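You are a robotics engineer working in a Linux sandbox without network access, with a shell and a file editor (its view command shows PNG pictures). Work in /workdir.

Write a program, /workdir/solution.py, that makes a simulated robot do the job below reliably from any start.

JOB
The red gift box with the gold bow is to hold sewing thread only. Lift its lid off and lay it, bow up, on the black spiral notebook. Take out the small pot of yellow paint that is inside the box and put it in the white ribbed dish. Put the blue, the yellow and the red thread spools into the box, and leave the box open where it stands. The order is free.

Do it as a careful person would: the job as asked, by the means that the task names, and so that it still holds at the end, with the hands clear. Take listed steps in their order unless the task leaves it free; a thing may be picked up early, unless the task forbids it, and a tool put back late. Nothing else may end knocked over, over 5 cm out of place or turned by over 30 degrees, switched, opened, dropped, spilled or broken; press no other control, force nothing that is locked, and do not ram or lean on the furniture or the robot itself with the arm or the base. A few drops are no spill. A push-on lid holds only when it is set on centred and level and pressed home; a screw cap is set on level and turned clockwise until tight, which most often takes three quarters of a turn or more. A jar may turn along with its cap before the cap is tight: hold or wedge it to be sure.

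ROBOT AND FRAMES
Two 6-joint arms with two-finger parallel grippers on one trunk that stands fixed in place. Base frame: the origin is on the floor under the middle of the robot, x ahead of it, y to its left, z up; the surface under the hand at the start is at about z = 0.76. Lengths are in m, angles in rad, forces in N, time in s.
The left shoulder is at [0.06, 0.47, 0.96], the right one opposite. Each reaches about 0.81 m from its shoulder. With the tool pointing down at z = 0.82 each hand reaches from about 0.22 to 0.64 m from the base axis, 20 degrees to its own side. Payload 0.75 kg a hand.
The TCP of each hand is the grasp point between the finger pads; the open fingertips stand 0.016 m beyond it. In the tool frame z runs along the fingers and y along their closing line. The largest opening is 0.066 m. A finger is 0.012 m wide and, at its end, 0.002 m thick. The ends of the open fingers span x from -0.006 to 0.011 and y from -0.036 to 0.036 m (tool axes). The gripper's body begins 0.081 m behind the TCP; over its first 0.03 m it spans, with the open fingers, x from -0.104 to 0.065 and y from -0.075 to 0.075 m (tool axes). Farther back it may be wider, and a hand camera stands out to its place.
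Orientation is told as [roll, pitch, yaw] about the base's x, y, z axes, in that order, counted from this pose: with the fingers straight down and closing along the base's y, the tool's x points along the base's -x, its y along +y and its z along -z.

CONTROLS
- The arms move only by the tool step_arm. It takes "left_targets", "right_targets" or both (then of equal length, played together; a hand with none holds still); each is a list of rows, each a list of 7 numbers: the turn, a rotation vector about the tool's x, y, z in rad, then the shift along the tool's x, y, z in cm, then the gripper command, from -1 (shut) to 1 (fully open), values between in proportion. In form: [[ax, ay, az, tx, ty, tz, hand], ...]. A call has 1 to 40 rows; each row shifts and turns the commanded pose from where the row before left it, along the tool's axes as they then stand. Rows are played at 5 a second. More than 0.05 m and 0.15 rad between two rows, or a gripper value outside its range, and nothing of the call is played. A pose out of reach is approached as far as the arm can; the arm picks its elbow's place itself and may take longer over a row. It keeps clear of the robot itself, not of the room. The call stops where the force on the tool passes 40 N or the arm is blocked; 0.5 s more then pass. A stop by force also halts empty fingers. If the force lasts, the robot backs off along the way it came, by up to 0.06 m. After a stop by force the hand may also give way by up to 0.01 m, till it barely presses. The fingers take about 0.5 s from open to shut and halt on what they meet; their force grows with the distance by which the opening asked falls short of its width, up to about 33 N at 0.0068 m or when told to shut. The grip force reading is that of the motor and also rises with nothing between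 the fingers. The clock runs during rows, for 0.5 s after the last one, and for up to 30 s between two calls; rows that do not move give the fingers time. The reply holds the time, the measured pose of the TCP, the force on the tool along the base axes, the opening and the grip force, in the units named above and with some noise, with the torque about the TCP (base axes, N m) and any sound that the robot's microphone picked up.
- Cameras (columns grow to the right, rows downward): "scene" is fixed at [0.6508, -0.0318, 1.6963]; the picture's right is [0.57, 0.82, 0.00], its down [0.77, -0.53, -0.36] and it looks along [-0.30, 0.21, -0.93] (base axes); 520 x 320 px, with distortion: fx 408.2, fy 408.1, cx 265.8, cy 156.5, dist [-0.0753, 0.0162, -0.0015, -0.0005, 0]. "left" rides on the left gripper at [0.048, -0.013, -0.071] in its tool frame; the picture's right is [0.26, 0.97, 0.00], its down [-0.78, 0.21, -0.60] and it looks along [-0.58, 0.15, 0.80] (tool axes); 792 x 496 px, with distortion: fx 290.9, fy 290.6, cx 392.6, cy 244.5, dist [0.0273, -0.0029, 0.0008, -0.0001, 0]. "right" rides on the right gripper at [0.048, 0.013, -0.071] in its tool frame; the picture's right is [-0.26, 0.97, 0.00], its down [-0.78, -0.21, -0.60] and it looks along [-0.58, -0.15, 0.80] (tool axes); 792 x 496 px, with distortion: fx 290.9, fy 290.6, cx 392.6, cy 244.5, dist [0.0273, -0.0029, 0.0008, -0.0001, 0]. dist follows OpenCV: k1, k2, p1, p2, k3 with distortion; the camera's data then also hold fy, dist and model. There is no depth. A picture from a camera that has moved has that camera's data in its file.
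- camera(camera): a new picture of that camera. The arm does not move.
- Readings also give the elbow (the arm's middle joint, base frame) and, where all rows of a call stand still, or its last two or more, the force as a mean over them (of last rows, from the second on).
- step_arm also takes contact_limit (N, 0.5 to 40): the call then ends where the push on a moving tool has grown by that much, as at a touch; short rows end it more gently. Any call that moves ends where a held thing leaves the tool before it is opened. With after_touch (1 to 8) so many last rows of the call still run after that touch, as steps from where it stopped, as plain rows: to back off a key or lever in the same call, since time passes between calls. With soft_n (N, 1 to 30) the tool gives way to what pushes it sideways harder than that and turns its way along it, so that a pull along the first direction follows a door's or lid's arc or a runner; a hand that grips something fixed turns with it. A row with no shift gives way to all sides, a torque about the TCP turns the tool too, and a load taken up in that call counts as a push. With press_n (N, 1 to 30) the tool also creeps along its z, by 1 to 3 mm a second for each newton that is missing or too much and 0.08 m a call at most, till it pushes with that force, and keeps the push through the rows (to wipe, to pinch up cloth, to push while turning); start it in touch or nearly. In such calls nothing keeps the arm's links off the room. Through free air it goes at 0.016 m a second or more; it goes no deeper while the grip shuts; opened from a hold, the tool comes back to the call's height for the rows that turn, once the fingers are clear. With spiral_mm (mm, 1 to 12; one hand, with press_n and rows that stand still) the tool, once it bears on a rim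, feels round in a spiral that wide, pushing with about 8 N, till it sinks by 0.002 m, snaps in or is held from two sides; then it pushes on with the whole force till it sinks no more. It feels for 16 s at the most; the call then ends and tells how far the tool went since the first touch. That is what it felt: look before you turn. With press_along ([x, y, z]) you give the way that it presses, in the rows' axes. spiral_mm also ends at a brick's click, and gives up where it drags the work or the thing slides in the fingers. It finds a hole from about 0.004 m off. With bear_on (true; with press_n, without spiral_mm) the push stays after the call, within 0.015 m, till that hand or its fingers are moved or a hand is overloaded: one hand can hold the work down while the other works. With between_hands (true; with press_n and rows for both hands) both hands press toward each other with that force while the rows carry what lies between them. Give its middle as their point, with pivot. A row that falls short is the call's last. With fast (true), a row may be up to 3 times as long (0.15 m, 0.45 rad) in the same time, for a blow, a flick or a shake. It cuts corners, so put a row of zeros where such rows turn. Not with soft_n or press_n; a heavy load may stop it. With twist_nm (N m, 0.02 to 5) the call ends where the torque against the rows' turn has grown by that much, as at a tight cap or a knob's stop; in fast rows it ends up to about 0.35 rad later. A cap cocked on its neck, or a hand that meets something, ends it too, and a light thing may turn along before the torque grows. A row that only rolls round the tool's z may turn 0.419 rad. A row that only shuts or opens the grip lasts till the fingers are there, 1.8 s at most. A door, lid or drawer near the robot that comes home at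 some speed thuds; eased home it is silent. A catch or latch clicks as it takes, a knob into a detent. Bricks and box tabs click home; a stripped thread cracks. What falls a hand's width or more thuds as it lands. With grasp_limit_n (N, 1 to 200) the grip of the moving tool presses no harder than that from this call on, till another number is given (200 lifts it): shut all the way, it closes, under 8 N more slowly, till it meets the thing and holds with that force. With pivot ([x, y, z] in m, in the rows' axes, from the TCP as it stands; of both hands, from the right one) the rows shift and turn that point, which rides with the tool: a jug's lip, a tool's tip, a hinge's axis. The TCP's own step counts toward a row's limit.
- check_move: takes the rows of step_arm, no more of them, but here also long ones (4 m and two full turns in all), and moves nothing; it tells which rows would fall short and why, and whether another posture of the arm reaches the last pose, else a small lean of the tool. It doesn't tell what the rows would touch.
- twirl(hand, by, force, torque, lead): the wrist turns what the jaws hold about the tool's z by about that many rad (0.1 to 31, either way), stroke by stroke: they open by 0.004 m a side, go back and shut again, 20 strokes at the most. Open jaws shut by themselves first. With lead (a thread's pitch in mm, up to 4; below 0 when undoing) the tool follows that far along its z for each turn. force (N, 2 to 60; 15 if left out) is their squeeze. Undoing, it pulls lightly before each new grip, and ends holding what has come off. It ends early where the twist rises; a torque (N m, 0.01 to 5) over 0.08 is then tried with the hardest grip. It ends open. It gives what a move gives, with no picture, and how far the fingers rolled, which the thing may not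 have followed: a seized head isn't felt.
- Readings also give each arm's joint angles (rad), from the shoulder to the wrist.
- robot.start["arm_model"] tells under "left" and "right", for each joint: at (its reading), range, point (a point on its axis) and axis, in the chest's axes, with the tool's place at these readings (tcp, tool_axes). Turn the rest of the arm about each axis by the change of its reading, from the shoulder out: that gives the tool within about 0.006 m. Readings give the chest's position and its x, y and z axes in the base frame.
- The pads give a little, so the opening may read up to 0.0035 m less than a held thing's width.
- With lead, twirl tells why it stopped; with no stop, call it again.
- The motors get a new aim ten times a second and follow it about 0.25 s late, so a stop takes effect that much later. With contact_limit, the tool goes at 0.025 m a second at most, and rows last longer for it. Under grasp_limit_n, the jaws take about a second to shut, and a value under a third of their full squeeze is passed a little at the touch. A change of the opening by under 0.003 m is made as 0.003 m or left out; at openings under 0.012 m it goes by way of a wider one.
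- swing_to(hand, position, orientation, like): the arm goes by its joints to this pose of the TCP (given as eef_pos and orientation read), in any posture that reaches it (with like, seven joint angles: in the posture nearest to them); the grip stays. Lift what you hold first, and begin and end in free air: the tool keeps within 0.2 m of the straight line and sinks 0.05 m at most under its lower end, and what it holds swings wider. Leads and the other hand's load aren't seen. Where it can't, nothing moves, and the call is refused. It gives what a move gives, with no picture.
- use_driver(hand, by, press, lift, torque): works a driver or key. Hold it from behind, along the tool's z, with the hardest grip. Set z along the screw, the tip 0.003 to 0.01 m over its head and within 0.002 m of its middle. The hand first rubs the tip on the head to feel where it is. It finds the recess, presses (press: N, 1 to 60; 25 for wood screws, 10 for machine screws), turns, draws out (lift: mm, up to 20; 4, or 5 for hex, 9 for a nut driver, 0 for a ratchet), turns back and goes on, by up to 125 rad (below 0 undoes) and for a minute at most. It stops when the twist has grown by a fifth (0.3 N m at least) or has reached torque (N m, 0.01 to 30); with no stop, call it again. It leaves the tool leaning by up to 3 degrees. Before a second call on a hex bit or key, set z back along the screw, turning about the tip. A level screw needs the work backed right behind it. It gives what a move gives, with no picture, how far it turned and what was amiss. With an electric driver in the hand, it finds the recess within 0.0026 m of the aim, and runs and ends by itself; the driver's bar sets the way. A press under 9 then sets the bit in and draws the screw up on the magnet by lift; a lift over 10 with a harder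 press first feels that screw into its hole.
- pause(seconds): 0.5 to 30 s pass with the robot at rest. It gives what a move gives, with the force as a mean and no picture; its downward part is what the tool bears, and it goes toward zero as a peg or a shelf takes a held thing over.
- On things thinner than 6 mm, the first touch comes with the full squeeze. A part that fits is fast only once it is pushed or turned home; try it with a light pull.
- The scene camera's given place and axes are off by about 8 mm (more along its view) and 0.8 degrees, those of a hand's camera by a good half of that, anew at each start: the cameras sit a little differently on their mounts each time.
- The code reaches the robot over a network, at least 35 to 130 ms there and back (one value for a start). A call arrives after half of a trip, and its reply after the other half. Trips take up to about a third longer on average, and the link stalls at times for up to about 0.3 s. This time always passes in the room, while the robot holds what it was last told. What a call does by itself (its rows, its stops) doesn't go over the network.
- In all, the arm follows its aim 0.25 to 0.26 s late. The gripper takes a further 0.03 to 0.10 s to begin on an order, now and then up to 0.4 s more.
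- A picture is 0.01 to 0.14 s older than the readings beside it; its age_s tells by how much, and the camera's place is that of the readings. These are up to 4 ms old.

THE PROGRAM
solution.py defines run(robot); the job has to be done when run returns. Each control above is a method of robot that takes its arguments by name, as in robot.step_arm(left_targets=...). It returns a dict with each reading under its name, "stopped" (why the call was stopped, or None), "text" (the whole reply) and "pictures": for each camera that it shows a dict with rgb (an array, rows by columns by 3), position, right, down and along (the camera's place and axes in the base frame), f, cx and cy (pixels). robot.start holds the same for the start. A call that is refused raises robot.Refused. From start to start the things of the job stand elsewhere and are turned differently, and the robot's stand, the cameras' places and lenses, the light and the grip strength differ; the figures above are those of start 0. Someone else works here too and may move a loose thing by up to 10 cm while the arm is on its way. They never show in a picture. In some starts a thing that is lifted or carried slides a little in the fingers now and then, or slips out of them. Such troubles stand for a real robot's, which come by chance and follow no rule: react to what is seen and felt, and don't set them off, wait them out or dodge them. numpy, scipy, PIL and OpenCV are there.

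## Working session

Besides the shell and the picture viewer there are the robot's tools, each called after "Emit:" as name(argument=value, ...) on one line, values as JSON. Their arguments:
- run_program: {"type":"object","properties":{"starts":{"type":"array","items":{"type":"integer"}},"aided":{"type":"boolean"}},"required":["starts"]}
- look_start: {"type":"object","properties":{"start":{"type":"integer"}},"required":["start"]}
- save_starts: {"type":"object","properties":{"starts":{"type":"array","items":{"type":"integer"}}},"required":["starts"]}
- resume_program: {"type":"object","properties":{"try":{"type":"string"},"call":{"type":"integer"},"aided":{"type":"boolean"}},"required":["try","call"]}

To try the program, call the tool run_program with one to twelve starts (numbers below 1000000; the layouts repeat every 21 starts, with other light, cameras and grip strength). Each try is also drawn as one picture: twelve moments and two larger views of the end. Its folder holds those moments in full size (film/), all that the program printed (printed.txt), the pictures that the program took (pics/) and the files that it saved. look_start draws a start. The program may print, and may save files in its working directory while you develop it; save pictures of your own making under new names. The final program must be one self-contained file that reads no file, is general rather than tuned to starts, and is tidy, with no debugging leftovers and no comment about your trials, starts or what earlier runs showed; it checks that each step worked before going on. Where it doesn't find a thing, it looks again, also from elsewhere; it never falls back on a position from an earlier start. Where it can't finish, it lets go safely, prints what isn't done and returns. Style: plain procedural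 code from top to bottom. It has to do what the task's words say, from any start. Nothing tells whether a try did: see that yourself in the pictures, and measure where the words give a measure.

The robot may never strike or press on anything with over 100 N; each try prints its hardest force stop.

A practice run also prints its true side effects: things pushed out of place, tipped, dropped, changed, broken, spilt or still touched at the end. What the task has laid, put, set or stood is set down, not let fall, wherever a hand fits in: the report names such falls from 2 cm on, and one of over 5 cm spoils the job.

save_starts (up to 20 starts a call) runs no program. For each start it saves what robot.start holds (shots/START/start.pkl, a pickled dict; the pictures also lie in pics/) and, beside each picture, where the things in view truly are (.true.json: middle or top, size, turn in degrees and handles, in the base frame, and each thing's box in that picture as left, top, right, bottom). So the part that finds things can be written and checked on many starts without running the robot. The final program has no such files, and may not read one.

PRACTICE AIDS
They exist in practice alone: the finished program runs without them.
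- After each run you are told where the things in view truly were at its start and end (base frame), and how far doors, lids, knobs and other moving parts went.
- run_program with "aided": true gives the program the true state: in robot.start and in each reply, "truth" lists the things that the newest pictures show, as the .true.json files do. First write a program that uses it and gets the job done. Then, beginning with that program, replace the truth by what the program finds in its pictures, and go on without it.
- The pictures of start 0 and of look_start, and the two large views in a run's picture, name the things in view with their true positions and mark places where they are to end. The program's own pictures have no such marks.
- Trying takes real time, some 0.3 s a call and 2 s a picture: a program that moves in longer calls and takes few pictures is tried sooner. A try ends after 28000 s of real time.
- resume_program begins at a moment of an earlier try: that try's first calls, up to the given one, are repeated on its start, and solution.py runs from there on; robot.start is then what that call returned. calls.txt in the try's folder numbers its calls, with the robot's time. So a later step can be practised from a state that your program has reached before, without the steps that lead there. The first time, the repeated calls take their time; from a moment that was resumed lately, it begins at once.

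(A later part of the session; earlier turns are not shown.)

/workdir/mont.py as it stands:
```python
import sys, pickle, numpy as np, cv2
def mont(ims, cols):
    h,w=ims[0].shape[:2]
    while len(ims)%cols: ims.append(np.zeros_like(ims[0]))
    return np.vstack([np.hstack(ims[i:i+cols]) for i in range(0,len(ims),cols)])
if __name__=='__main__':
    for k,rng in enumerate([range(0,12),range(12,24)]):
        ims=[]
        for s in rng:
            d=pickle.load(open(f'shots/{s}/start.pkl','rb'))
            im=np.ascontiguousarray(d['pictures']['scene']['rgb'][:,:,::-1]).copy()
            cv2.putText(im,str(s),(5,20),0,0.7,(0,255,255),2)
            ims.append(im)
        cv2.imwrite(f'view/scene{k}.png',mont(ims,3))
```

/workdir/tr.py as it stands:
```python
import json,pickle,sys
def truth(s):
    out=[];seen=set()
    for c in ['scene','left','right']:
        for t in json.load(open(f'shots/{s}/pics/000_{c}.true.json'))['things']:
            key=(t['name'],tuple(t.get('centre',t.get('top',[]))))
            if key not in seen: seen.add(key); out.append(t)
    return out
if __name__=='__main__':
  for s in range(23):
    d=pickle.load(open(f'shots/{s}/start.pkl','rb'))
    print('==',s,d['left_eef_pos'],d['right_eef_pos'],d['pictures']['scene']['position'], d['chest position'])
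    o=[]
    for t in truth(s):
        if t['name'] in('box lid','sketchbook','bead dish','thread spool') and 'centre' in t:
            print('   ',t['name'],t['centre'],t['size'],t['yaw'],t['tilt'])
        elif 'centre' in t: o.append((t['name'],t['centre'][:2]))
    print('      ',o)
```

```bash
cd /workdir; python3 - <<'E'
from tr import *
for s in range(40):
    d=pickle.load(open(f'shots/{s}/start.pkl','rb'))
    T=truth(s)
    g=lambda n:[tuple(t['centre'][:2])+((t['yaw'],) if n in('sketchbook','box lid') else ()) for t in T if t['name']==n and 'centre' in t]
    print(s,g('box lid'),g('sketchbook'),g('bead dish'),g('thread spool'), round(d['pictures']['scene']['f']))
names=set()
for s in range(40):
    for t in truth(s): names.add((t['name'],tuple(t.get('size',[]))))
print(names)
E
python3 - <<'E'
import cv2,pickle,numpy as np
from mont import mont
ims=[]
for s in [1,5,12,19]:
    d=pickle.load(open(f'/workdir/shots/{s}/start.pkl','rb'))
    for c in ['right','left']:
        ims.append(d['pictures'][c]['rgb'][:,:,::-1])
cv2.imwrite('/workdir/view/hand0.png',mont(ims,2))
E
```

```text
0 [(0.5, 0.1, -90.0)] [(0.5, 0.29, -90.0)] [(0.55, -0.04)] [(0.403, -0.119), (0.412, -0.024), (0.381, 0.127)] 408
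1 [(0.55, 0.15, -90.0)] [(0.421, 0.377, -113.0)] [(0.6, 0.01)] [(0.45, -0.084), (0.504, -0.118), (0.321, -0.045)] 408
2 [(0.5, 0.1, -90.0)] [(0.364, 0.314, -10.0)] [(0.55, -0.04)] [(0.456, -0.065), (0.427, -0.12), (0.387, -0.059)] 408
3 [(0.55, 0.1, -90.0)] [(0.451, 0.364, -167.0)] [(0.6, -0.04)] [(0.505, -0.007), (0.479, -0.118), (0.394, 0.062)] 408
4 [(0.5, 0.1, -90.0)] [(0.381, 0.264, -90.0)] [(0.55, -0.04)] [(0.372, 0.055), (0.363, -0.151), (0.342, -0.008)] 408
5 [(0.5, 0.1, -90.0)] [(0.365, 0.274, 90.0)] [(0.55, -0.04)] [(0.424, -0.069), (0.328, -0.124), (0.294, 0.044)] 408
6 [(0.5, 0.15, -90.0)] [(0.435, 0.326, -96.0)] [(0.55, 0.01)] [(0.349, -0.001), (0.408, -0.003), (0.394, 0.078)] 408
7 [(0.5, 0.15, -90.0)] [(0.5, 0.34, -90.0)] [(0.55, 0.01)] [(0.326, 0.048), (0.34, -0.093), (0.449, -0.064)] 408
8 [(0.5, 0.1, -90.0)] [(0.508, 0.271, 89.0)] [(0.528, -0.025)] [(0.383, -0.052), (0.483, -0.214), (0.403, 0.039)] 406
9 [(0.5, 0.1, -90.0)] [(0.375, 0.326, 106.0)] [(0.55, -0.04)] [(0.405, -0.158), (0.309, -0.082), (0.467, -0.109)] 340
10 [(0.5, 0.1, -90.0)] [(0.5, 0.29, -90.0)] [(0.55, -0.04)] [(0.342, -0.03), (0.428, -0.156), (0.359, 0.042)] 368
11 [(0.5, 0.1, -90.0)] [(0.393, 0.323, -102.0)] [(0.55, -0.04)] [(0.333, 0.007), (0.374, -0.092), (0.25, -0.035)] 359
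12 [(0.5, 0.1, -90.0)] [(0.547, 0.283, -86.0)] [(0.55, -0.04)] [(0.435, -0.017), (0.516, -0.24), (0.376, 0.057)] 383
13 [(0.5, 0.1, -90.0)] [(0.453, 0.265, -95.0)] [(0.55, -0.04)] [(0.349, -0.136), (0.485, -0.226), (0.301, 0.089)] 378
14 [(0.5, 0.1, -90.0)] [(0.5, 0.29, -90.0)] [(0.55, -0.04)] [(0.358, -0.129), (0.436, -0.166), (0.289, 0.0)] 408
15 [(0.5, 0.1, -90.0)] [(0.384, 0.35, 153.0)] [(0.55, -0.04)] [(0.325, -0.05), (0.398, -0.112), (0.348, 0.027)] 392
16 [(0.5, 0.1, -90.0)] [(0.437, 0.276, -98.0)] [(0.55, -0.04)] [(0.325, -0.062), (0.414, -0.036), (0.308, -0.012)] 392
17 [(0.5, 0.1, -90.0)] [(0.44, 0.277, -79.0)] [(0.631, 0.066)] [(0.326, 0.018), (0.44, -0.039), (0.329, 0.078)] 408
18 [(0.5, 0.1, -90.0)] [(0.5, 0.29, -90.0)] [(0.55, -0.04)] [(0.467, -0.019), (0.344, -0.072), (0.359, -0.134)] 403
19 [(0.5, 0.1, -90.0)] [(0.473, 0.282, -88.0)] [(0.42, -0.053)] [(0.393, 0.089), (0.342, -0.168), (0.292, 0.045)] 408
20 [(0.5, 0.1, -90.0)] [(0.417, 0.348, -174.0)] [(0.561, -0.024)] [(0.427, -0.181), (0.419, -0.121), (0.286, 0.084)] 408
21 [(0.5, 0.1, -90.0)] [(0.5, 0.29, -90.0)] [(0.55, -0.04)] [(0.403, -0.119), (0.412, -0.024), (0.381, 0.127)] 349
22 [(0.55, 0.15, -90.0)] [(0.421, 0.377, -113.0)] [(0.6, 0.01)] [(0.45, -0.084), (0.504, -0.118), (0.321, -0.045)] 267
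23 [(0.5, 0.1, -90.0)] [(0.364, 0.314, -10.0)] [(0.55, -0.04)] [(0.456, -0.065), (0.427, -0.12), (0.387, -0.059)] 352
24 [(0.55, 0.1, -90.0)] [(0.451, 0.364, -167.0)] [] [(0.505, -0.007), (0.479, -0.118), (0.394, 0.062)] 388
25 [(0.5, 0.1, -90.0)] [(0.381, 0.264, -90.0)] [(0.55, -0.04)] [(0.372, 0.055), (0.363, -0.151), (0.342, -0.008)] 346
26 [(0.5, 0.1, -90.0)] [(0.365, 0.274, 90.0)] [(0.55, -0.04)] [(0.424, -0.069), (0.328, -0.124), (0.294, 0.044)] 370
27 [(0.5, 0.15, -90.0)] [(0.435, 0.326, -96.0)] [(0.55, 0.01)] [(0.349, -0.001), (0.408, -0.003), (0.394, 0.078)] 408
28 [(0.5, 0.15, -90.0)] [(0.5, 0.34, -90.0)] [(0.55, 0.01)] [(0.326, 0.048), (0.34, -0.093), (0.449, -0.064)] 328
29 [(0.5, 0.1, -90.0)] [(0.508, 0.271, 89.0)] [(0.528, -0.025)] [(0.383, -0.052), (0.483, -0.214), (0.403, 0.039)] 408
30 [(0.5, 0.1, -90.0)] [(0.375, 0.326, 106.0)] [(0.55, -0.04)] [(0.405, -0.158), (0.309, -0.082), (0.467, -0.109)] 408
31 [(0.5, 0.1, -90.0)] [(0.5, 0.29, -90.0)] [(0.55, -0.04)] [(0.342, -0.03), (0.428, -0.156), (0.359, 0.042)] 408
32 [(0.5, 0.1, -90.0)] [(0.393, 0.323, -102.0)] [(0.55, -0.04)] [(0.333, 0.007), (0.374, -0.092), (0.25, -0.035)] 364
33 [(0.5, 0.1, -90.0)] [(0.547, 0.283, -86.0)] [(0.55, -0.04)] [(0.435, -0.017), (0.516, -0.24), (0.376, 0.057)] 321
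34 [(0.5, 0.1, -90.0)] [(0.453, 0.265, -95.0)] [(0.55, -0.04)] [(0.349, -0.136), (0.485, -0.226), (0.301, 0.089)] 403
35 [(0.5, 0.1, -90.0)] [(0.5, 0.29, -90.0)] [(0.55, -0.04)] [(0.358, -0.129), (0.436, -0.166), (0.289, 0.0)] 408
36 [(0.5, 0.1, -90.0)] [(0.384, 0.35, 153.0)] [(0.55, -0.04)] [(0.325, -0.05), (0.398, -0.112), (0.348, 0.027)] 350
37 [(0.5, 0.1, -90.0)] [(0.437, 0.276, -98.0)] [(0.55, -0.04)] [(0.325, -0.062), (0.414, -0.036), (0.308, -0.012)] 408
38 [(0.5, 0.1, -90.0)] [(0.44, 0.277, -78.0)] [(0.631, 0.066)] [(0.326, 0.018), (0.44, -0.039), (0.329, 0.078)] 314
39 [(0.5, 0.1, -90.0)] [(0.5, 0.29, -90.0)] [(0.55, -0.04)] [(0.467, -0.019), (0.344, -0.072), (0.359, -0.134)] 408
{('display base', (0.102, 0.102, 0.012)), ('yarn end', ()), ('spare gift box', (0.131, 0.131, 0.097)), ('glue gun trigger', ()), ('thread spool', (0.028, 0.028, 0.043)), ('bead dish', (0.09, 0.088, 0.046)), ('sketchbook', (0.155, 0.21, 0.013)), ('moss bag', ()), ('yarn hair strip', ()), ('silicone finger cap', (0.037, 0.021, 0.018)), ('box lid', (0.139, 0.139, 0.052)), ('glue gun cord', ()), ('bead dish', (0.058, 0.058))}
```

View /workdir/view/hand0.png

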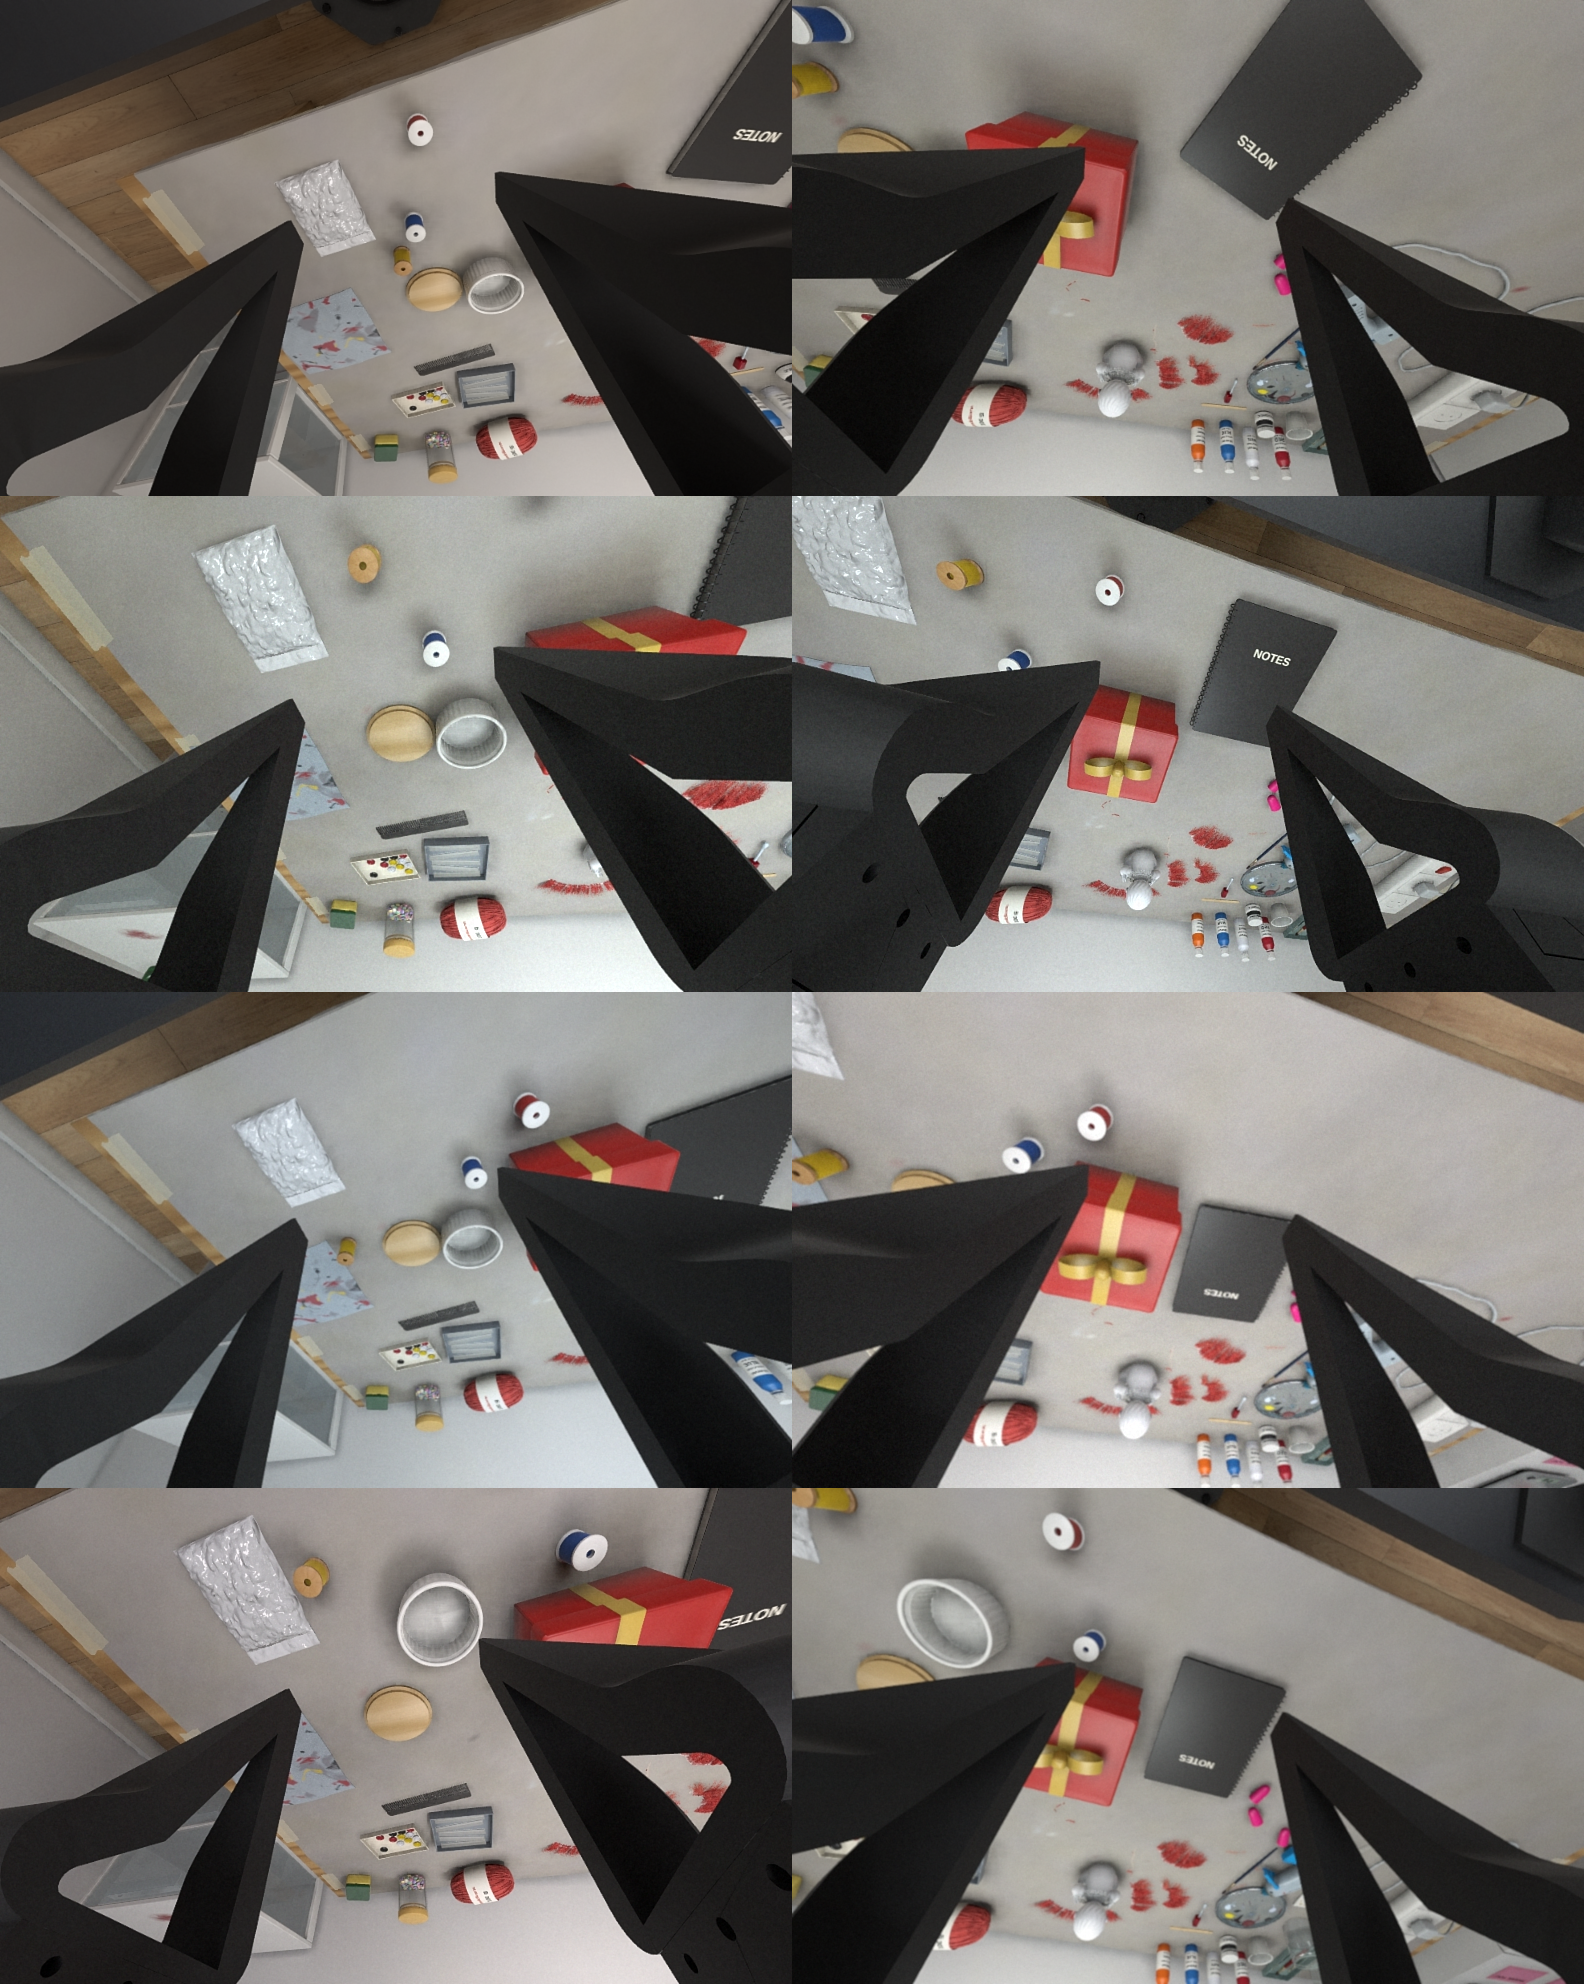

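```bash
cd /workdir; mkdir -p dev; cat > dev/base.py <<'E'
import pickle
import numpy as np
from scipy.spatial.transform import Rotation as Rot

DOWN = np.diag([-1.0, 1.0, -1.0])
LOG = []
S = {}

def keep(tag, r):
    d = {k: v for k, v in r.items() if k != 'pictures'}
    d['pictures'] = dict(r.get('pictures') or {})
    d['tag'] = tag
    LOG.append(d)
    S['r'] = {**S.get('r', {}), **r}
    return r

def dump():
    pickle.dump(LOG, open('log.pkl', 'wb'))

def pose(h):
    r = S['r']
    return np.array(r[h + '_eef_pos']), Rot.from_euler('xyz', r[h + '_orientation']).as_matrix() @ DOWN

def orient(yaw, tilt=0.0, lean_dir=None):
    d = yaw if lean_dir is None else lean_dir
    ax = np.array([np.sin(d), -np.cos(d), 0.0])
    return Rot.from_rotvec(ax * tilt).as_matrix() @ Rot.from_euler('z', yaw).as_matrix() @ DOWN

def rows_between(p0, R0, p1, R1, g, step=0.03, turn=0.12):
    rv = Rot.from_matrix(R0.T @ R1).as_rotvec()
    n = max(1, int(np.ceil(max(np.linalg.norm(p1 - p0) / step, np.linalg.norm(rv) / turn))))
    rows = []
    R = R0
    for i in range(n):
        d = R.T @ (p1 - p0) / n
        rows.append([*(rv / n), *(d * 100), g])
        R = R @ Rot.from_rotvec(rv / n).as_matrix()
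    return [[float(x) for x in r] for r in rows]
E
cat dev/base.py > solution.py; cat >> solution.py <<'E'

def run(robot):
    keep('start', robot.start)
    def show(tag, r, h='left'):
        print(tag, r['time'], r[h+'_eef_pos'], r[h+'_orientation'], r[h+'_ft_force'], r[h+'_width'], r['stopped'], list((r.get('pictures') or {})))
    z = [0,0,0,0,0,0,1]
    for i in range(2):
        r = keep('zero', robot.step_arm(left_targets=[z])); show('zero', r)
    print(r['text'])
    print([k for k in r])
    p, R = pose('left')
    cp, cR = p, R
    for tgt, Rt in [((0.40,0.20,0.98), orient(0)), ((0.40,0.20,0.93), orient(0)), ((0.40,0.20,0.98), orient(-0.7,0.2)),
                    ((0.46,0.14,0.96), orient(-0.7,0.2)), ((0.48,0.11,0.93), orient(-1.57,0.2,-0.7)), ((0.48,0.11,0.93), orient(0,0.2,-0.7)), ((0.36,0.10,0.93), orient(0))]:
        tgt = np.array(tgt)
        rows = rows_between(cp, cR, tgt, Rt, 1)
        r = keep('move', robot.step_arm(left_targets=rows)); show('move', r)
        cp, cR = tgt, Rt
        p, R = pose('left')
        print('   err', np.round((p-cp)*1000,1), np.round(np.degrees(Rot.from_matrix(R@cR.T).as_rotvec()),2))
        r = keep('zero', robot.step_arm(left_targets=[z,z])); show('zero', r)
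        p, R = pose('left')
        print('   err', np.round((p-cp)*1000,1), np.round(np.degrees(Rot.from_matrix(R@cR.T).as_rotvec()),2))
        r = keep('cam', robot.camera(camera='left'))
    print(r['text'])
    print(robot.check_move(left_targets=[[0,0,0,-30,0,0,1]])['text'])
    dump()
E
```

```text
(no output)
```

Emit:
run_program(starts=[0], aided=true)

```text
start 0: the program ran to its end; ended at 21 s after 24 calls; force stops 0; side effects: none; picture: runs/003_start0/film.png
truly, at the start (base frame, m): box lid middle [0.5, 0.1, 0.857], turned -90.0 degrees; sketchbook middle [0.5, 0.29, 0.766], turned -90.0 degrees; bead dish top [0.55, -0.04, 0.768], turned -90.0 degrees; thread spool middle [0.403, -0.119, 0.781], turned 126.0 degrees; thread spool middle [0.412, -0.024, 0.781], turned 156.0 degrees; thread spool middle [0.381, 0.127, 0.781], turned -35.0 degrees; spare gift box middle [0.5, 0.1, 0.808], turned -90.0 degrees; moss bag middle [0.339, -0.25, 0.77]; bead dish middle [0.55, -0.04, 0.783], turned -90.0 degrees; silicone finger cap middle [0.548, 0.408, 0.767], turned 161.0 degrees; display base middle [0.55, -0.135, 0.766], turned -90.0 degrees; silicone finger cap middle [0.6, 0.423, 0.767], turned -137.0 degrees
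truly, at the end (base frame, m): box lid middle [0.5, 0.1, 0.857], turned -90.0 degrees; sketchbook middle [0.5, 0.29, 0.766], turned -90.0 degrees; bead dish top [0.55, -0.04, 0.768], turned -90.0 degrees; thread spool middle [0.403, -0.119, 0.781], turned 126.0 degrees; thread spool middle [0.412, -0.024, 0.781], turned 156.0 degrees; thread spool middle [0.381, 0.127, 0.781], turned -35.0 degrees; spare gift box middle [0.5, 0.1, 0.808], turned -90.0 degrees; bead dish middle [0.55, -0.04, 0.783], turned -90.0 degrees; moss bag middle [0.339, -0.25, 0.77]; display base middle [0.55, -0.135, 0.766], turned -90.0 degrees; silicone finger cap middle [0.548, 0.408, 0.767], turned 161.0 degrees; silicone finger cap middle [0.6, 0.423, 0.767], turned -137.0 degrees
truly, parts that move: doll head turns from 0 (shut) to 90 (open) degrees: 0 at the start, 0 to 0 on the way, 0 at the end
0, 0.0], [0.0, 0.0, 1.0]]
['stopped', 'text', 'time', 'left_eef_pos', 'left_orientation', 'left_ft_force', 'left_mean force', 'left_ft_torque', 'left_width', 'left_grasp_force', 'left_joint angles', 'left_elbow', 'right_eef_pos', 'right_orientation', 'right_ft_force', 'right_mean force', 'right_ft_torque', 'right_width', 'right_grasp_force', 'right_joint angles', 'right_elbow', "left joints allow a turn about the tool's z of", 'chest position', 'chest axes', 'truth', 'pictures']
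move 2.7 [0.3997, 0.1983, 0.9883] [-0.009, -0.01, -0.002] [0.0, -1.1, 4.7] 0.066 None []
   err [-0.3 -1.7  8.3] [-0.52 -0.57 -0.12]
zero 3.6 [0.4, 0.1984, 0.9871] [-0.007, -0.008, -0.002] [-0.6, -0.4, 4.5] 0.066 None []
   err [ 0.  -1.6  7.1] [-0.4  -0.46 -0.12]
move 4.7 [0.4008, 0.1976, 0.9385] [-0.009, -0.01, -0.002] [2.8, -2.9, 6.3] 0.066 None []
   err [ 0.8 -2.4  8.5] [-0.52 -0.57 -0.12]
zero 5.6 [0.4008, 0.1976, 0.9379] [-0.009, -0.012, -0.002] [2.5, -2.8, 6.3] 0.066 None []
   err [ 0.8 -2.4  7.9] [-0.52 -0.69 -0.12]
move 7.6 [0.4006, 0.198, 0.9719] [0.002, -0.178, -0.698] [13.1, -10.8, 0.6] 0.066 None []
   err [ 0.6 -2.  -8.1] [0.9  0.89 0.14]
zero 8.6 [0.4005, 0.1981, 0.9719] [0.0, -0.178, -0.698] [12.3, -10.9, 0.8] 0.066 None []
   err [ 0.5 -1.9 -8.1] [0.81 0.96 0.11]
move 9.8 [0.4584, 0.1435, 0.9636] [-0.002, -0.199, -0.698] [-15.1, 13.7, -5.3] 0.066 None []
   err [-1.6  3.5  3.6] [-0.05  0.12  0.09]
zero 10.8 [0.4595, 0.1425, 0.9633] [-0.002, -0.199, -0.698] [-16.3, 13.3, -4.5] 0.066 None []
   err [-0.5  2.5  3.3] [-0.05  0.12  0.09]
move 13.0 [0.4795, 0.1119, 0.9334] [0.152, -0.127, -1.576] [-18.0, 15.9, -4.4] 0.066 None []
   err [-0.5  1.9  3.4] [0.08 0.1  0.21]
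zero 13.9 [0.4798, 0.1115, 0.9335] [0.152, -0.128, -1.578] [-18.3, 15.6, -3.7] 0.066 None []
   err [-0.2  1.5  3.5] [0.03 0.1  0.1 ]
move 17.3 [0.4805, 0.1099, 0.9336] [-0.133, -0.158, 0.007] [4.4, -3.6, 5.4] 0.066 None []
   err [ 0.5 -0.1  3.6] [-0.18 -0.31 -0.2 ]
zero 18.3 [0.4805, 0.11, 0.9333] [-0.133, -0.156, 0.009] [4.2, -3.5, 4.2] 0.066 None []
   err [0.5 0.  3.3] [-0.18 -0.2  -0.08]
move 19.9 [0.3638, 0.099, 0.919] [0.016, 0.003, 0.002] [15.3, -17.5, -1.7] 0.066 None []
   err [  3.8  -1.  -11. ] [0.92 0.17 0.11]
zero 20.9 [0.3631, 0.0993, 0.919] [0.016, 0.005, 0.002] [13.7, -16.6, -1.6] 0.066 None []
   err [  3.1  -0.7 -11. ] [0.92 0.29 0.11]
taken
left hand would fall short: row 1 (row 1: the arm is stretched; short by 0.154 m and 0.0 rad; no clear posture reaches the last pose from here)
```

```bash
cd /workdir; ls runs runs/003_start0 runs/003_start0/pics; head -c 2500 runs/003_start0/printed.txt; cat runs/003_start0/calls.txt | head -8 | cut -c1-200; python3 - <<'E'
import pickle,cv2
from mont import mont
L=pickle.load(open('runs/003_start0/log.pkl','rb'))
ims=[d['pictures']['left']['rgb'][:,:,::-1] for d in L if d['tag']=='cam']
cv2.imwrite('view/a.png',mont(ims[1:],2))
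print([d for d in L if d['tag']=='cam'][3]['truth'])
print([d for d in L if d['tag']=='cam'][3].keys())
E
```

```text
runs:
003_start0

runs/003_start0:
calls.txt
film
film.png
log.pkl
pics
printed.txt
solution.py

runs/003_start0/pics:
000_left.json
000_left.png
000_right.json
000_right.png
000_scene.json
000_scene.png
005_left.json
005_left.png
009_left.json
009_left.png
012_left.json
012_left.png
016_left.json
016_left.png
019_left.json
019_left.png
023_left.json
023_left.png
026_left.json
026_left.png
zero 0.8 [0.3629, 0.2074, 1.0429] [0.007, 0.01, -0.002] [-0.5, -0.3, 0.3] 0.066 None []
zero 1.5 [0.3628, 0.2074, 1.0429] [0.007, 0.01, -0.002] [-0.5, 1.0, -0.3] 0.066 None []
time: 1.5
left_eef_pos: [0.3628, 0.2074, 1.0429]
left_orientation: [0.007, 0.01, -0.002]
left_ft_force: [-0.5, 1.0, -0.3]
left_mean force: [-0.2, 0.83, -0.42]
left_ft_torque: [-0.13, 0.02, 0.04]
left_width: 0.066
left_grasp_force: 0.0
left_joint angles: [0.714, 0.148, 0.0, 1.44, 0.002, 1.567, 0.712]
left_elbow: [0.1381, 0.4022, 1.2479]
right_eef_pos: [0.2836, -0.0608, 1.0422]
right_orientation: [-0.012, 0.005, 0.002]
right_ft_force: [1.6, 2.5, 1.9]
right_mean force: [1.85, 2.6, 2.0]
right_ft_torque: [-0.23, 0.2, 0.02]
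right_width: 0.066
right_grasp_force: 0.0
right_joint angles: [1.072, 0.394, 0.0, 1.084, 0.0, 1.677, 1.068]
right_elbow: [0.1422, -0.3211, 1.2141]
left joints allow a turn about the tool's z of: [3.665, -2.269]
chest position: [-0.0, -0.0001, 0.9597]
chest axes: [[1.0, 0.0, 0.0], [0.0, 1.0, 0.0], [0.0, 0.0, 1.0]]
['stopped', 'text', 'time', 'left_eef_pos', 'left_orientation', 'left_ft_force', 'left_mean force', 'left_ft_torque', 'left_width', 'left_grasp_force', 'left_joint angles', 'left_elbow', 'right_eef_pos', 'right_orientation', 'right_ft_force', 'right_mean force', 'right_ft_torque', 'right_width', 'right_grasp_force', 'right_joint angles', 'right_elbow', "left joints allow a turn about the tool's z of", 'chest position', 'chest axes', 'truth', 'pictures']
move 2.7 [0.3997, 0.1983, 0.9883] [-0.009, -0.01, -0.002] [0.0, -1.1, 4.7] 0.066 None []
   err [-0.3 -1.7  8.3] [-0.52 -0.57 -0.12]
zero 3.6 [0.4, 0.1984, 0.9871] [-0.007, -0.008, -0.002] [-0.6, -0.4, 4.5] 0.066 None []
   err [ 0.  -1.6  7.1] [-0.4  -0.46 -0.12]
move 4.7 [0.4008, 0.1976, 0.9385] [-0.009, -0.01, -0.002] [2.8, -2.9, 6.3] 0.066 None []
   err [ 0.8 -2.4  8.5] [-0.52 -0.57 -0.12]
zero 5.6 [0.4008, 0.1976, 0.9379] [-0.009, -0.012, -0.002] [2.5, -2.8, 6.3] 0.066 None []
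   err [ 0.8 -2.4  7.9] [-0.52 -0.69 -0.12]
move 7.6 [0.4006, 0.198, 0.9719] [0.002, -0.178, -0.698] [13.1, -10.8, 0.6] 0.066 None []
   err [ 0.6 -2.  -8.1] [0.9  0.89 0.14]
zero 8.6 [0.4005, 0.1981, 0.9719] [0.0, -0.178, -0.698] [12.3, -10.9, 0.8] 0.066 None []
   err [ 0.5 -1.9 -8.1] [0.81 0.96 0.11]
move 9.8 [0.4584, 0.1435, 0.9636] [-0.002, -0.199, -0.698] [-15.1, 13.7, -5.3] 0.066 None []
   err [-1.6  3.5  3.6] [-0.05  0.12  0.09]
zero 10.8 [0.4595, 0.1425, 0.9633] [-0.002, -0.199, -0.698] [-16.3, 13.3, -4.5] 0.066 None []
   1 0.8 s step_arm
2 1.5 s step_arm
3 2.7 s step_arm
4 3.6 s step_arm
5 3.7 s camera
6 4.7 s step_arm
7 5.6 s step_arm
8 5.7 s camera
[{'name': 'box lid', 'centre': [0.5, 0.1, 0.857], 'size': [0.139, 0.139, 0.052], 'yaw': -90.0, 'tilt': 0, 'foot_top_z': [0.831, 0.883]}, {'name': 'sketchbook', 'centre': [0.5, 0.29, 0.766], 'size': [0.155, 0.21, 0.013], 'yaw': -90.0, 'tilt': 0, 'foot_top_z': [0.76, 0.773]}, {'name': 'bead dish', 'top': [0.55, -0.04, 0.768], 'size': [0.058, 0.058], 'yaw': -90.0}, {'name': 'thread spool', 'centre': [0.403, -0.119, 0.781], 'size': [0.028, 0.028, 0.043], 'yaw': 126.0, 'tilt': 0, 'foot_top_z': [0.76, 0.803]}, {'name': 'thread spool', 'centre': [0.412, -0.024, 0.781], 'size': [0.028, 0.028, 0.043], 'yaw': 156.0, 'tilt': 0, 'foot_top_z': [0.76, 0.803]}, {'name': 'thread spool', 'centre': [0.381, 0.127, 0.781], 'size': [0.028, 0.028, 0.043], 'yaw': -35.0, 'tilt': 0, 'foot_top_z': [0.76, 0.803]}, {'name': 'spare gift box', 'centre': [0.5, 0.1, 0.808], 'size': [0.131, 0.131, 0.097], 'yaw': -90.0, 'tilt': 0, 'foot_top_z': [0.76, 0.857]}, {'name': 'bead dish', 'centre': [0.55, -0.04, 0.783], 'size': [0.09, 0.088, 0.046], 'yaw': -90.0, 'tilt': 0, 'foot_top_z': [0.76, 0.806]}, {'name': 'glue trimming', 'centre': [0.702, 0.088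, 0.761], 'corners': [[0.718, 0.084, 0.761], [0.688, 0.101, 0.761], [0.685, 0.098, 0.761], [0.714, 0.08, 0.761]], 'top_z': 0.761, 'own_corners': [[0.688, 0.101, 0.761], [0.703, 0.082, 0.761], [0.714, 0.08, 0.761], [0.715, 0.087, 0.761]], 'lies_open': 1.0}, {'name': 'moss bag', 'centre': [0.339, -0.25, 0.77], 'corners': [[0.392, -0.296, 0.761], [0.393, -0.207, 0.767], [0.286, -0.21, 0.769], [0.29, -0.295, 0.769]], 'top_z': 0.784}, {'name': 'silicone finger cap', 'centre': [0.548, 0.408, 0.767], 'size': [0.037, 0.021, 0.018], 'yaw': 161.0, 'tilt': 10, 'foot_top_z': [0.755, 0.779]}, {'name': 'display base', 'centre': [0.55, -0.135, 0.766], 'size': [0.102, 0.102, 0.012], 'yaw': -90.0, 'tilt': 0, 'foot_top_z': [0.76, 0.772]}, {'name': 'silicone finger cap', 'centre': [0.6, 0.423, 0.767], 'size': [0.037, 0.021, 0.018], 'yaw': -137.0, 'tilt': 10, 'foot_top_z': [0.755, 0.779]}, {'name': 'yarn hair strip', 'centre': [0.753, 0.337, 0.761], 'corners': [[0.79, 0.367, 0.761], [0.742, 0.392, 0.761], [0.714, 0.318, 0.761], [0.752, 0.283, 0.761]], 'top_z': 0.761, 'own_corners': [[0.742, 0.392, 0.761], [0.72, 0.307, 0.761], [0.785, 0.31, 0.761], [0.79, 0.367, 0.761]], 'lies_open': 1.0}, {'name': 'doll head', 'centre': [0.852, 0.2, 0.86], 'handles': [[0.852, 0.2, 0.86]], 'moves': 'turns', 'axis': [0.0, 0.0, 1.0], 'pivot': [0.852, 0.2, 0.76], 'now': 0.0, 'shut_open': [0.0, 90.0]}, {'name': 'baby doll', 'centre': [0.85, 0.2, 0.795], 'size': [0.062, 0.057, 0.071], 'yaw': -90.0, 'tilt': 0, 'foot_top_z': [0.76, 0.831]}]
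dict_keys(['stopped', 'text', 'taken', 'truth', 'pictures', 'tag'])
```

View /workdir/view/a.png

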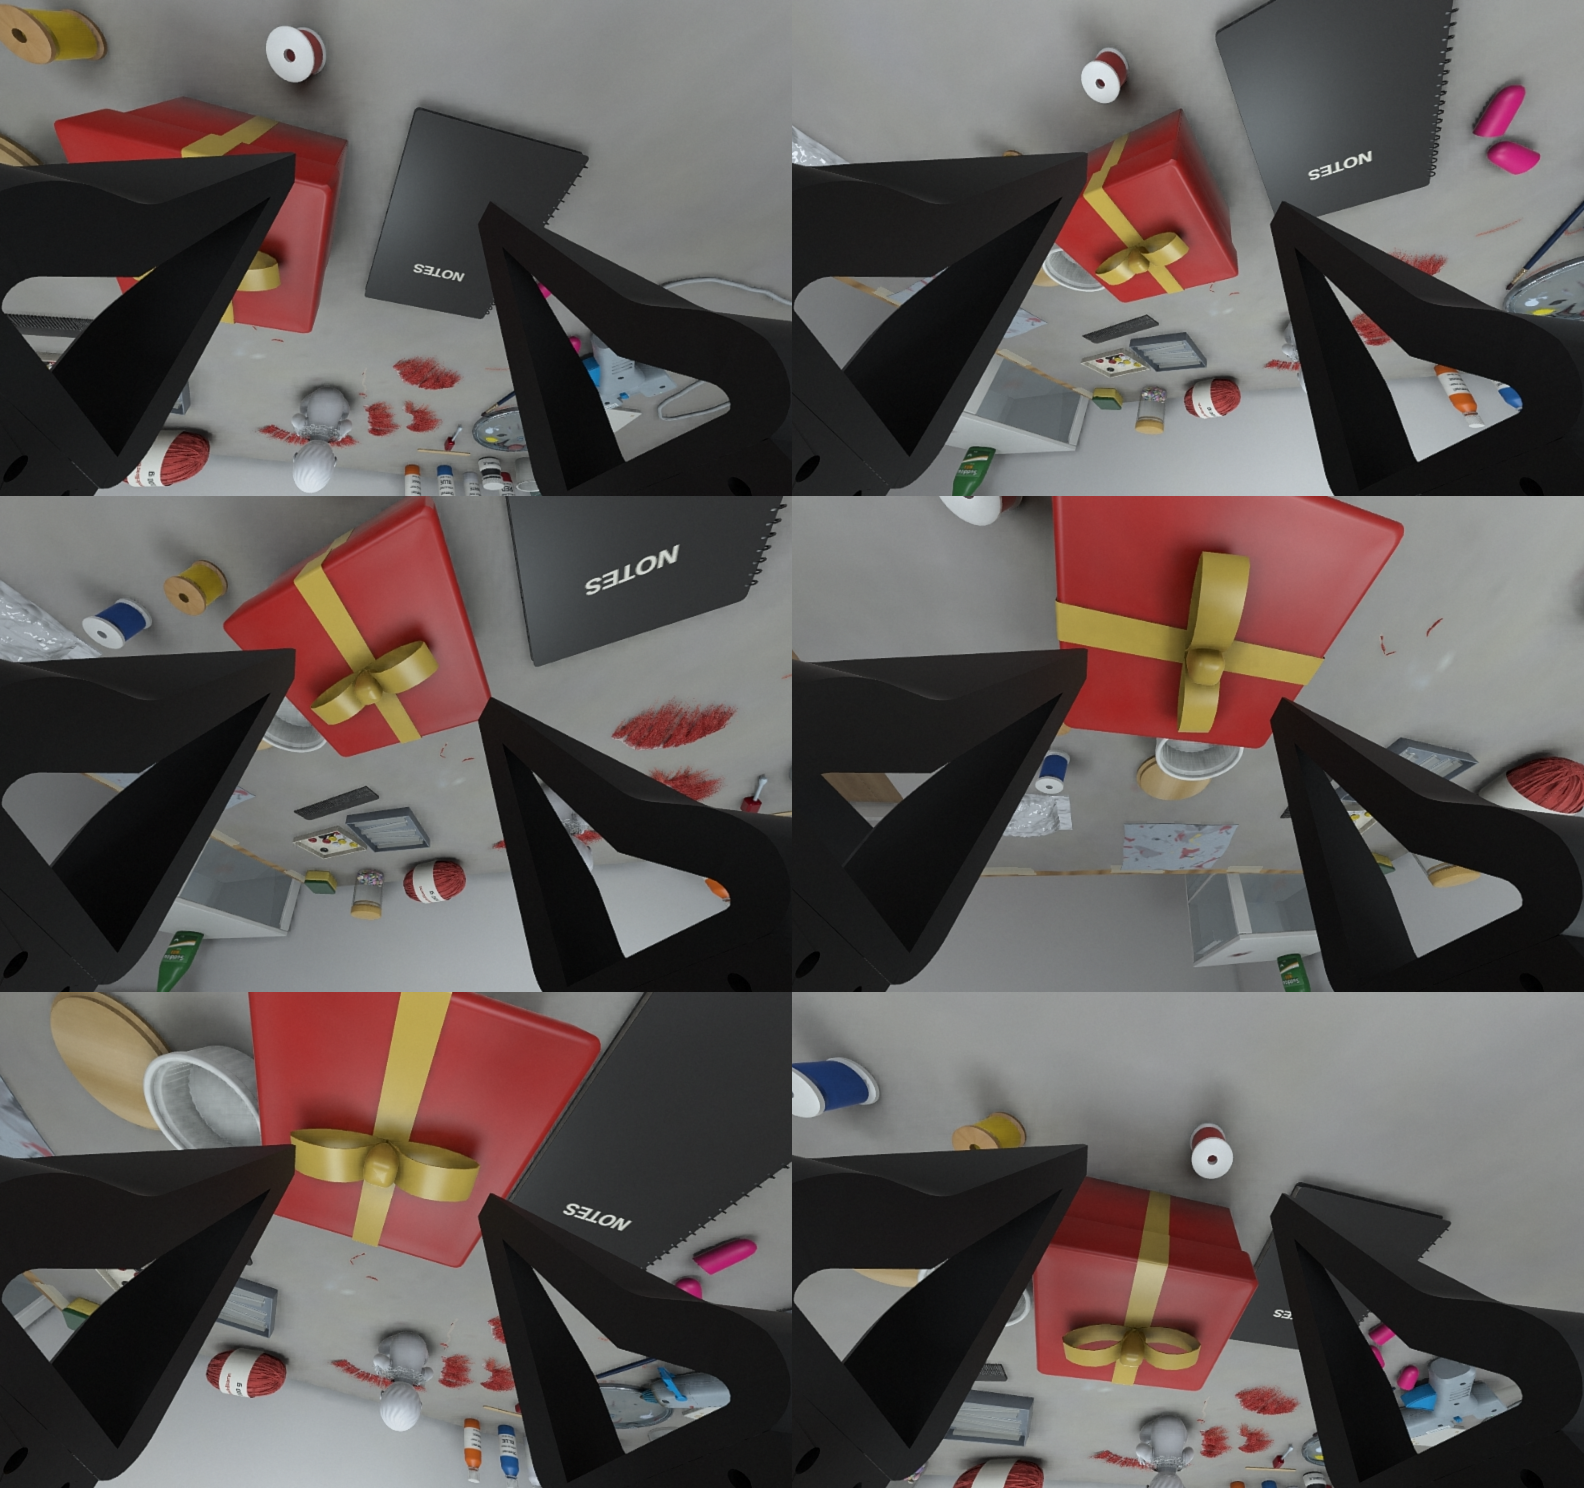

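```bash
cd /workdir; cat > dev/cam.py <<'E'
import numpy as np, cv2, pickle
from scipy.spatial.transform import Rotation as Rot
DOWN = np.diag([-1.0, 1.0, -1.0])
def camR(p): 
    M=np.array([p['right'],p['down'],p['along']]).T
    u,s,vt=np.linalg.svd(M); return u@vt
def K(p): return np.array([[p['f'],0,p['cx']],[0,p.get('fy',p['f']),p['cy']],[0,0,1.]])
def proj(p,X,R=None,c=None):
    R=camR(p) if R is None else R; c=p['position'] if c is None else c
    Y=(np.asarray(X,float).reshape(-1,3)-c)@R
    return cv2.projectPoints(Y,np.zeros(3),np.zeros(3),K(p),np.array(p['dist'],float))[0].reshape(-1,2), Y[:,2]
def rect(c,sx,sy,yaw,z):
    a=np.radians(yaw); u=np.array([np.cos(a),np.sin(a)]); v=np.array([-u[1],u[0]])
    P=[np.array(c[:2])+i*sx/2*u+j*sy/2*v for i,j in[(1,1),(1,-1),(-1,-1),(-1,1),(1,1)]]
    out=[]
    for a,b in zip(P,P[1:]):
        for t in np.linspace(0,1,30): out.append([*(a+(b-a)*t),z])
    return np.array(out)
def circ(c,r,z):
    t=np.linspace(0,2*np.pi,60); return np.c_[c[0]+r*np.cos(t),c[1]+r*np.sin(t),z+0*t]
def curves(T):
    C=[]
    for t in T:
        if 'centre' not in t or 'size' not in t: continue
        c=t['centre']
        if t['name']=='box lid': C.append(rect(c,.139,.139,t['yaw'],t['foot_top_z'][0]+0.028)); C.append(rect(c,.139,.139,t['yaw'],t['foot_top_z'][0]))
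        if t['name']=='spare gift box': C.append(rect(c,.131,.131,t['yaw'],0.76))
        if t['name']=='sketchbook': C.append(rect(c,.155,.21,t['yaw'],0.773))
        if t['name']=='thread spool': C.append(circ(c,.014,0.803))
        if t['name']=='bead dish': C.append(circ(c,.045,0.806))
        if t['name']=='display base': C.append(circ(c,.051,0.772))
    return C
def draw(im,p,C,R=None,c=None,col=(0,255,0)):
    for X in C:
        uv,z=proj(p,X,R,c)
        for a,b,za,zb in zip(uv,uv[1:],z,z[1:]):
            if za>0.02 and zb>0.02 and np.abs(a).max()<3000 and np.abs(b).max()<3000:
                cv2.line(im,tuple((a*16).astype(int)),tuple((b*16).astype(int)),col,1,cv2.LINE_AA,4)
    return im
E
python3 - <<'E'
import sys; sys.path.insert(0,'dev')
from cam import *
from mont import mont
from tr import truth
L=pickle.load(open('runs/003_start0/log.pkl','rb'))
C=curves(truth(0))
ims=[]
for d in L:
    if d['tag']=='cam':
        p=d['pictures']['left']
        ims.append(draw(p['rgb'][:,:,::-1].copy(),p,C))
cv2.imwrite('view/a.png',mont([ims[i] for i in (0,3,4,5)],2))
E
```

```text
(no output)
```

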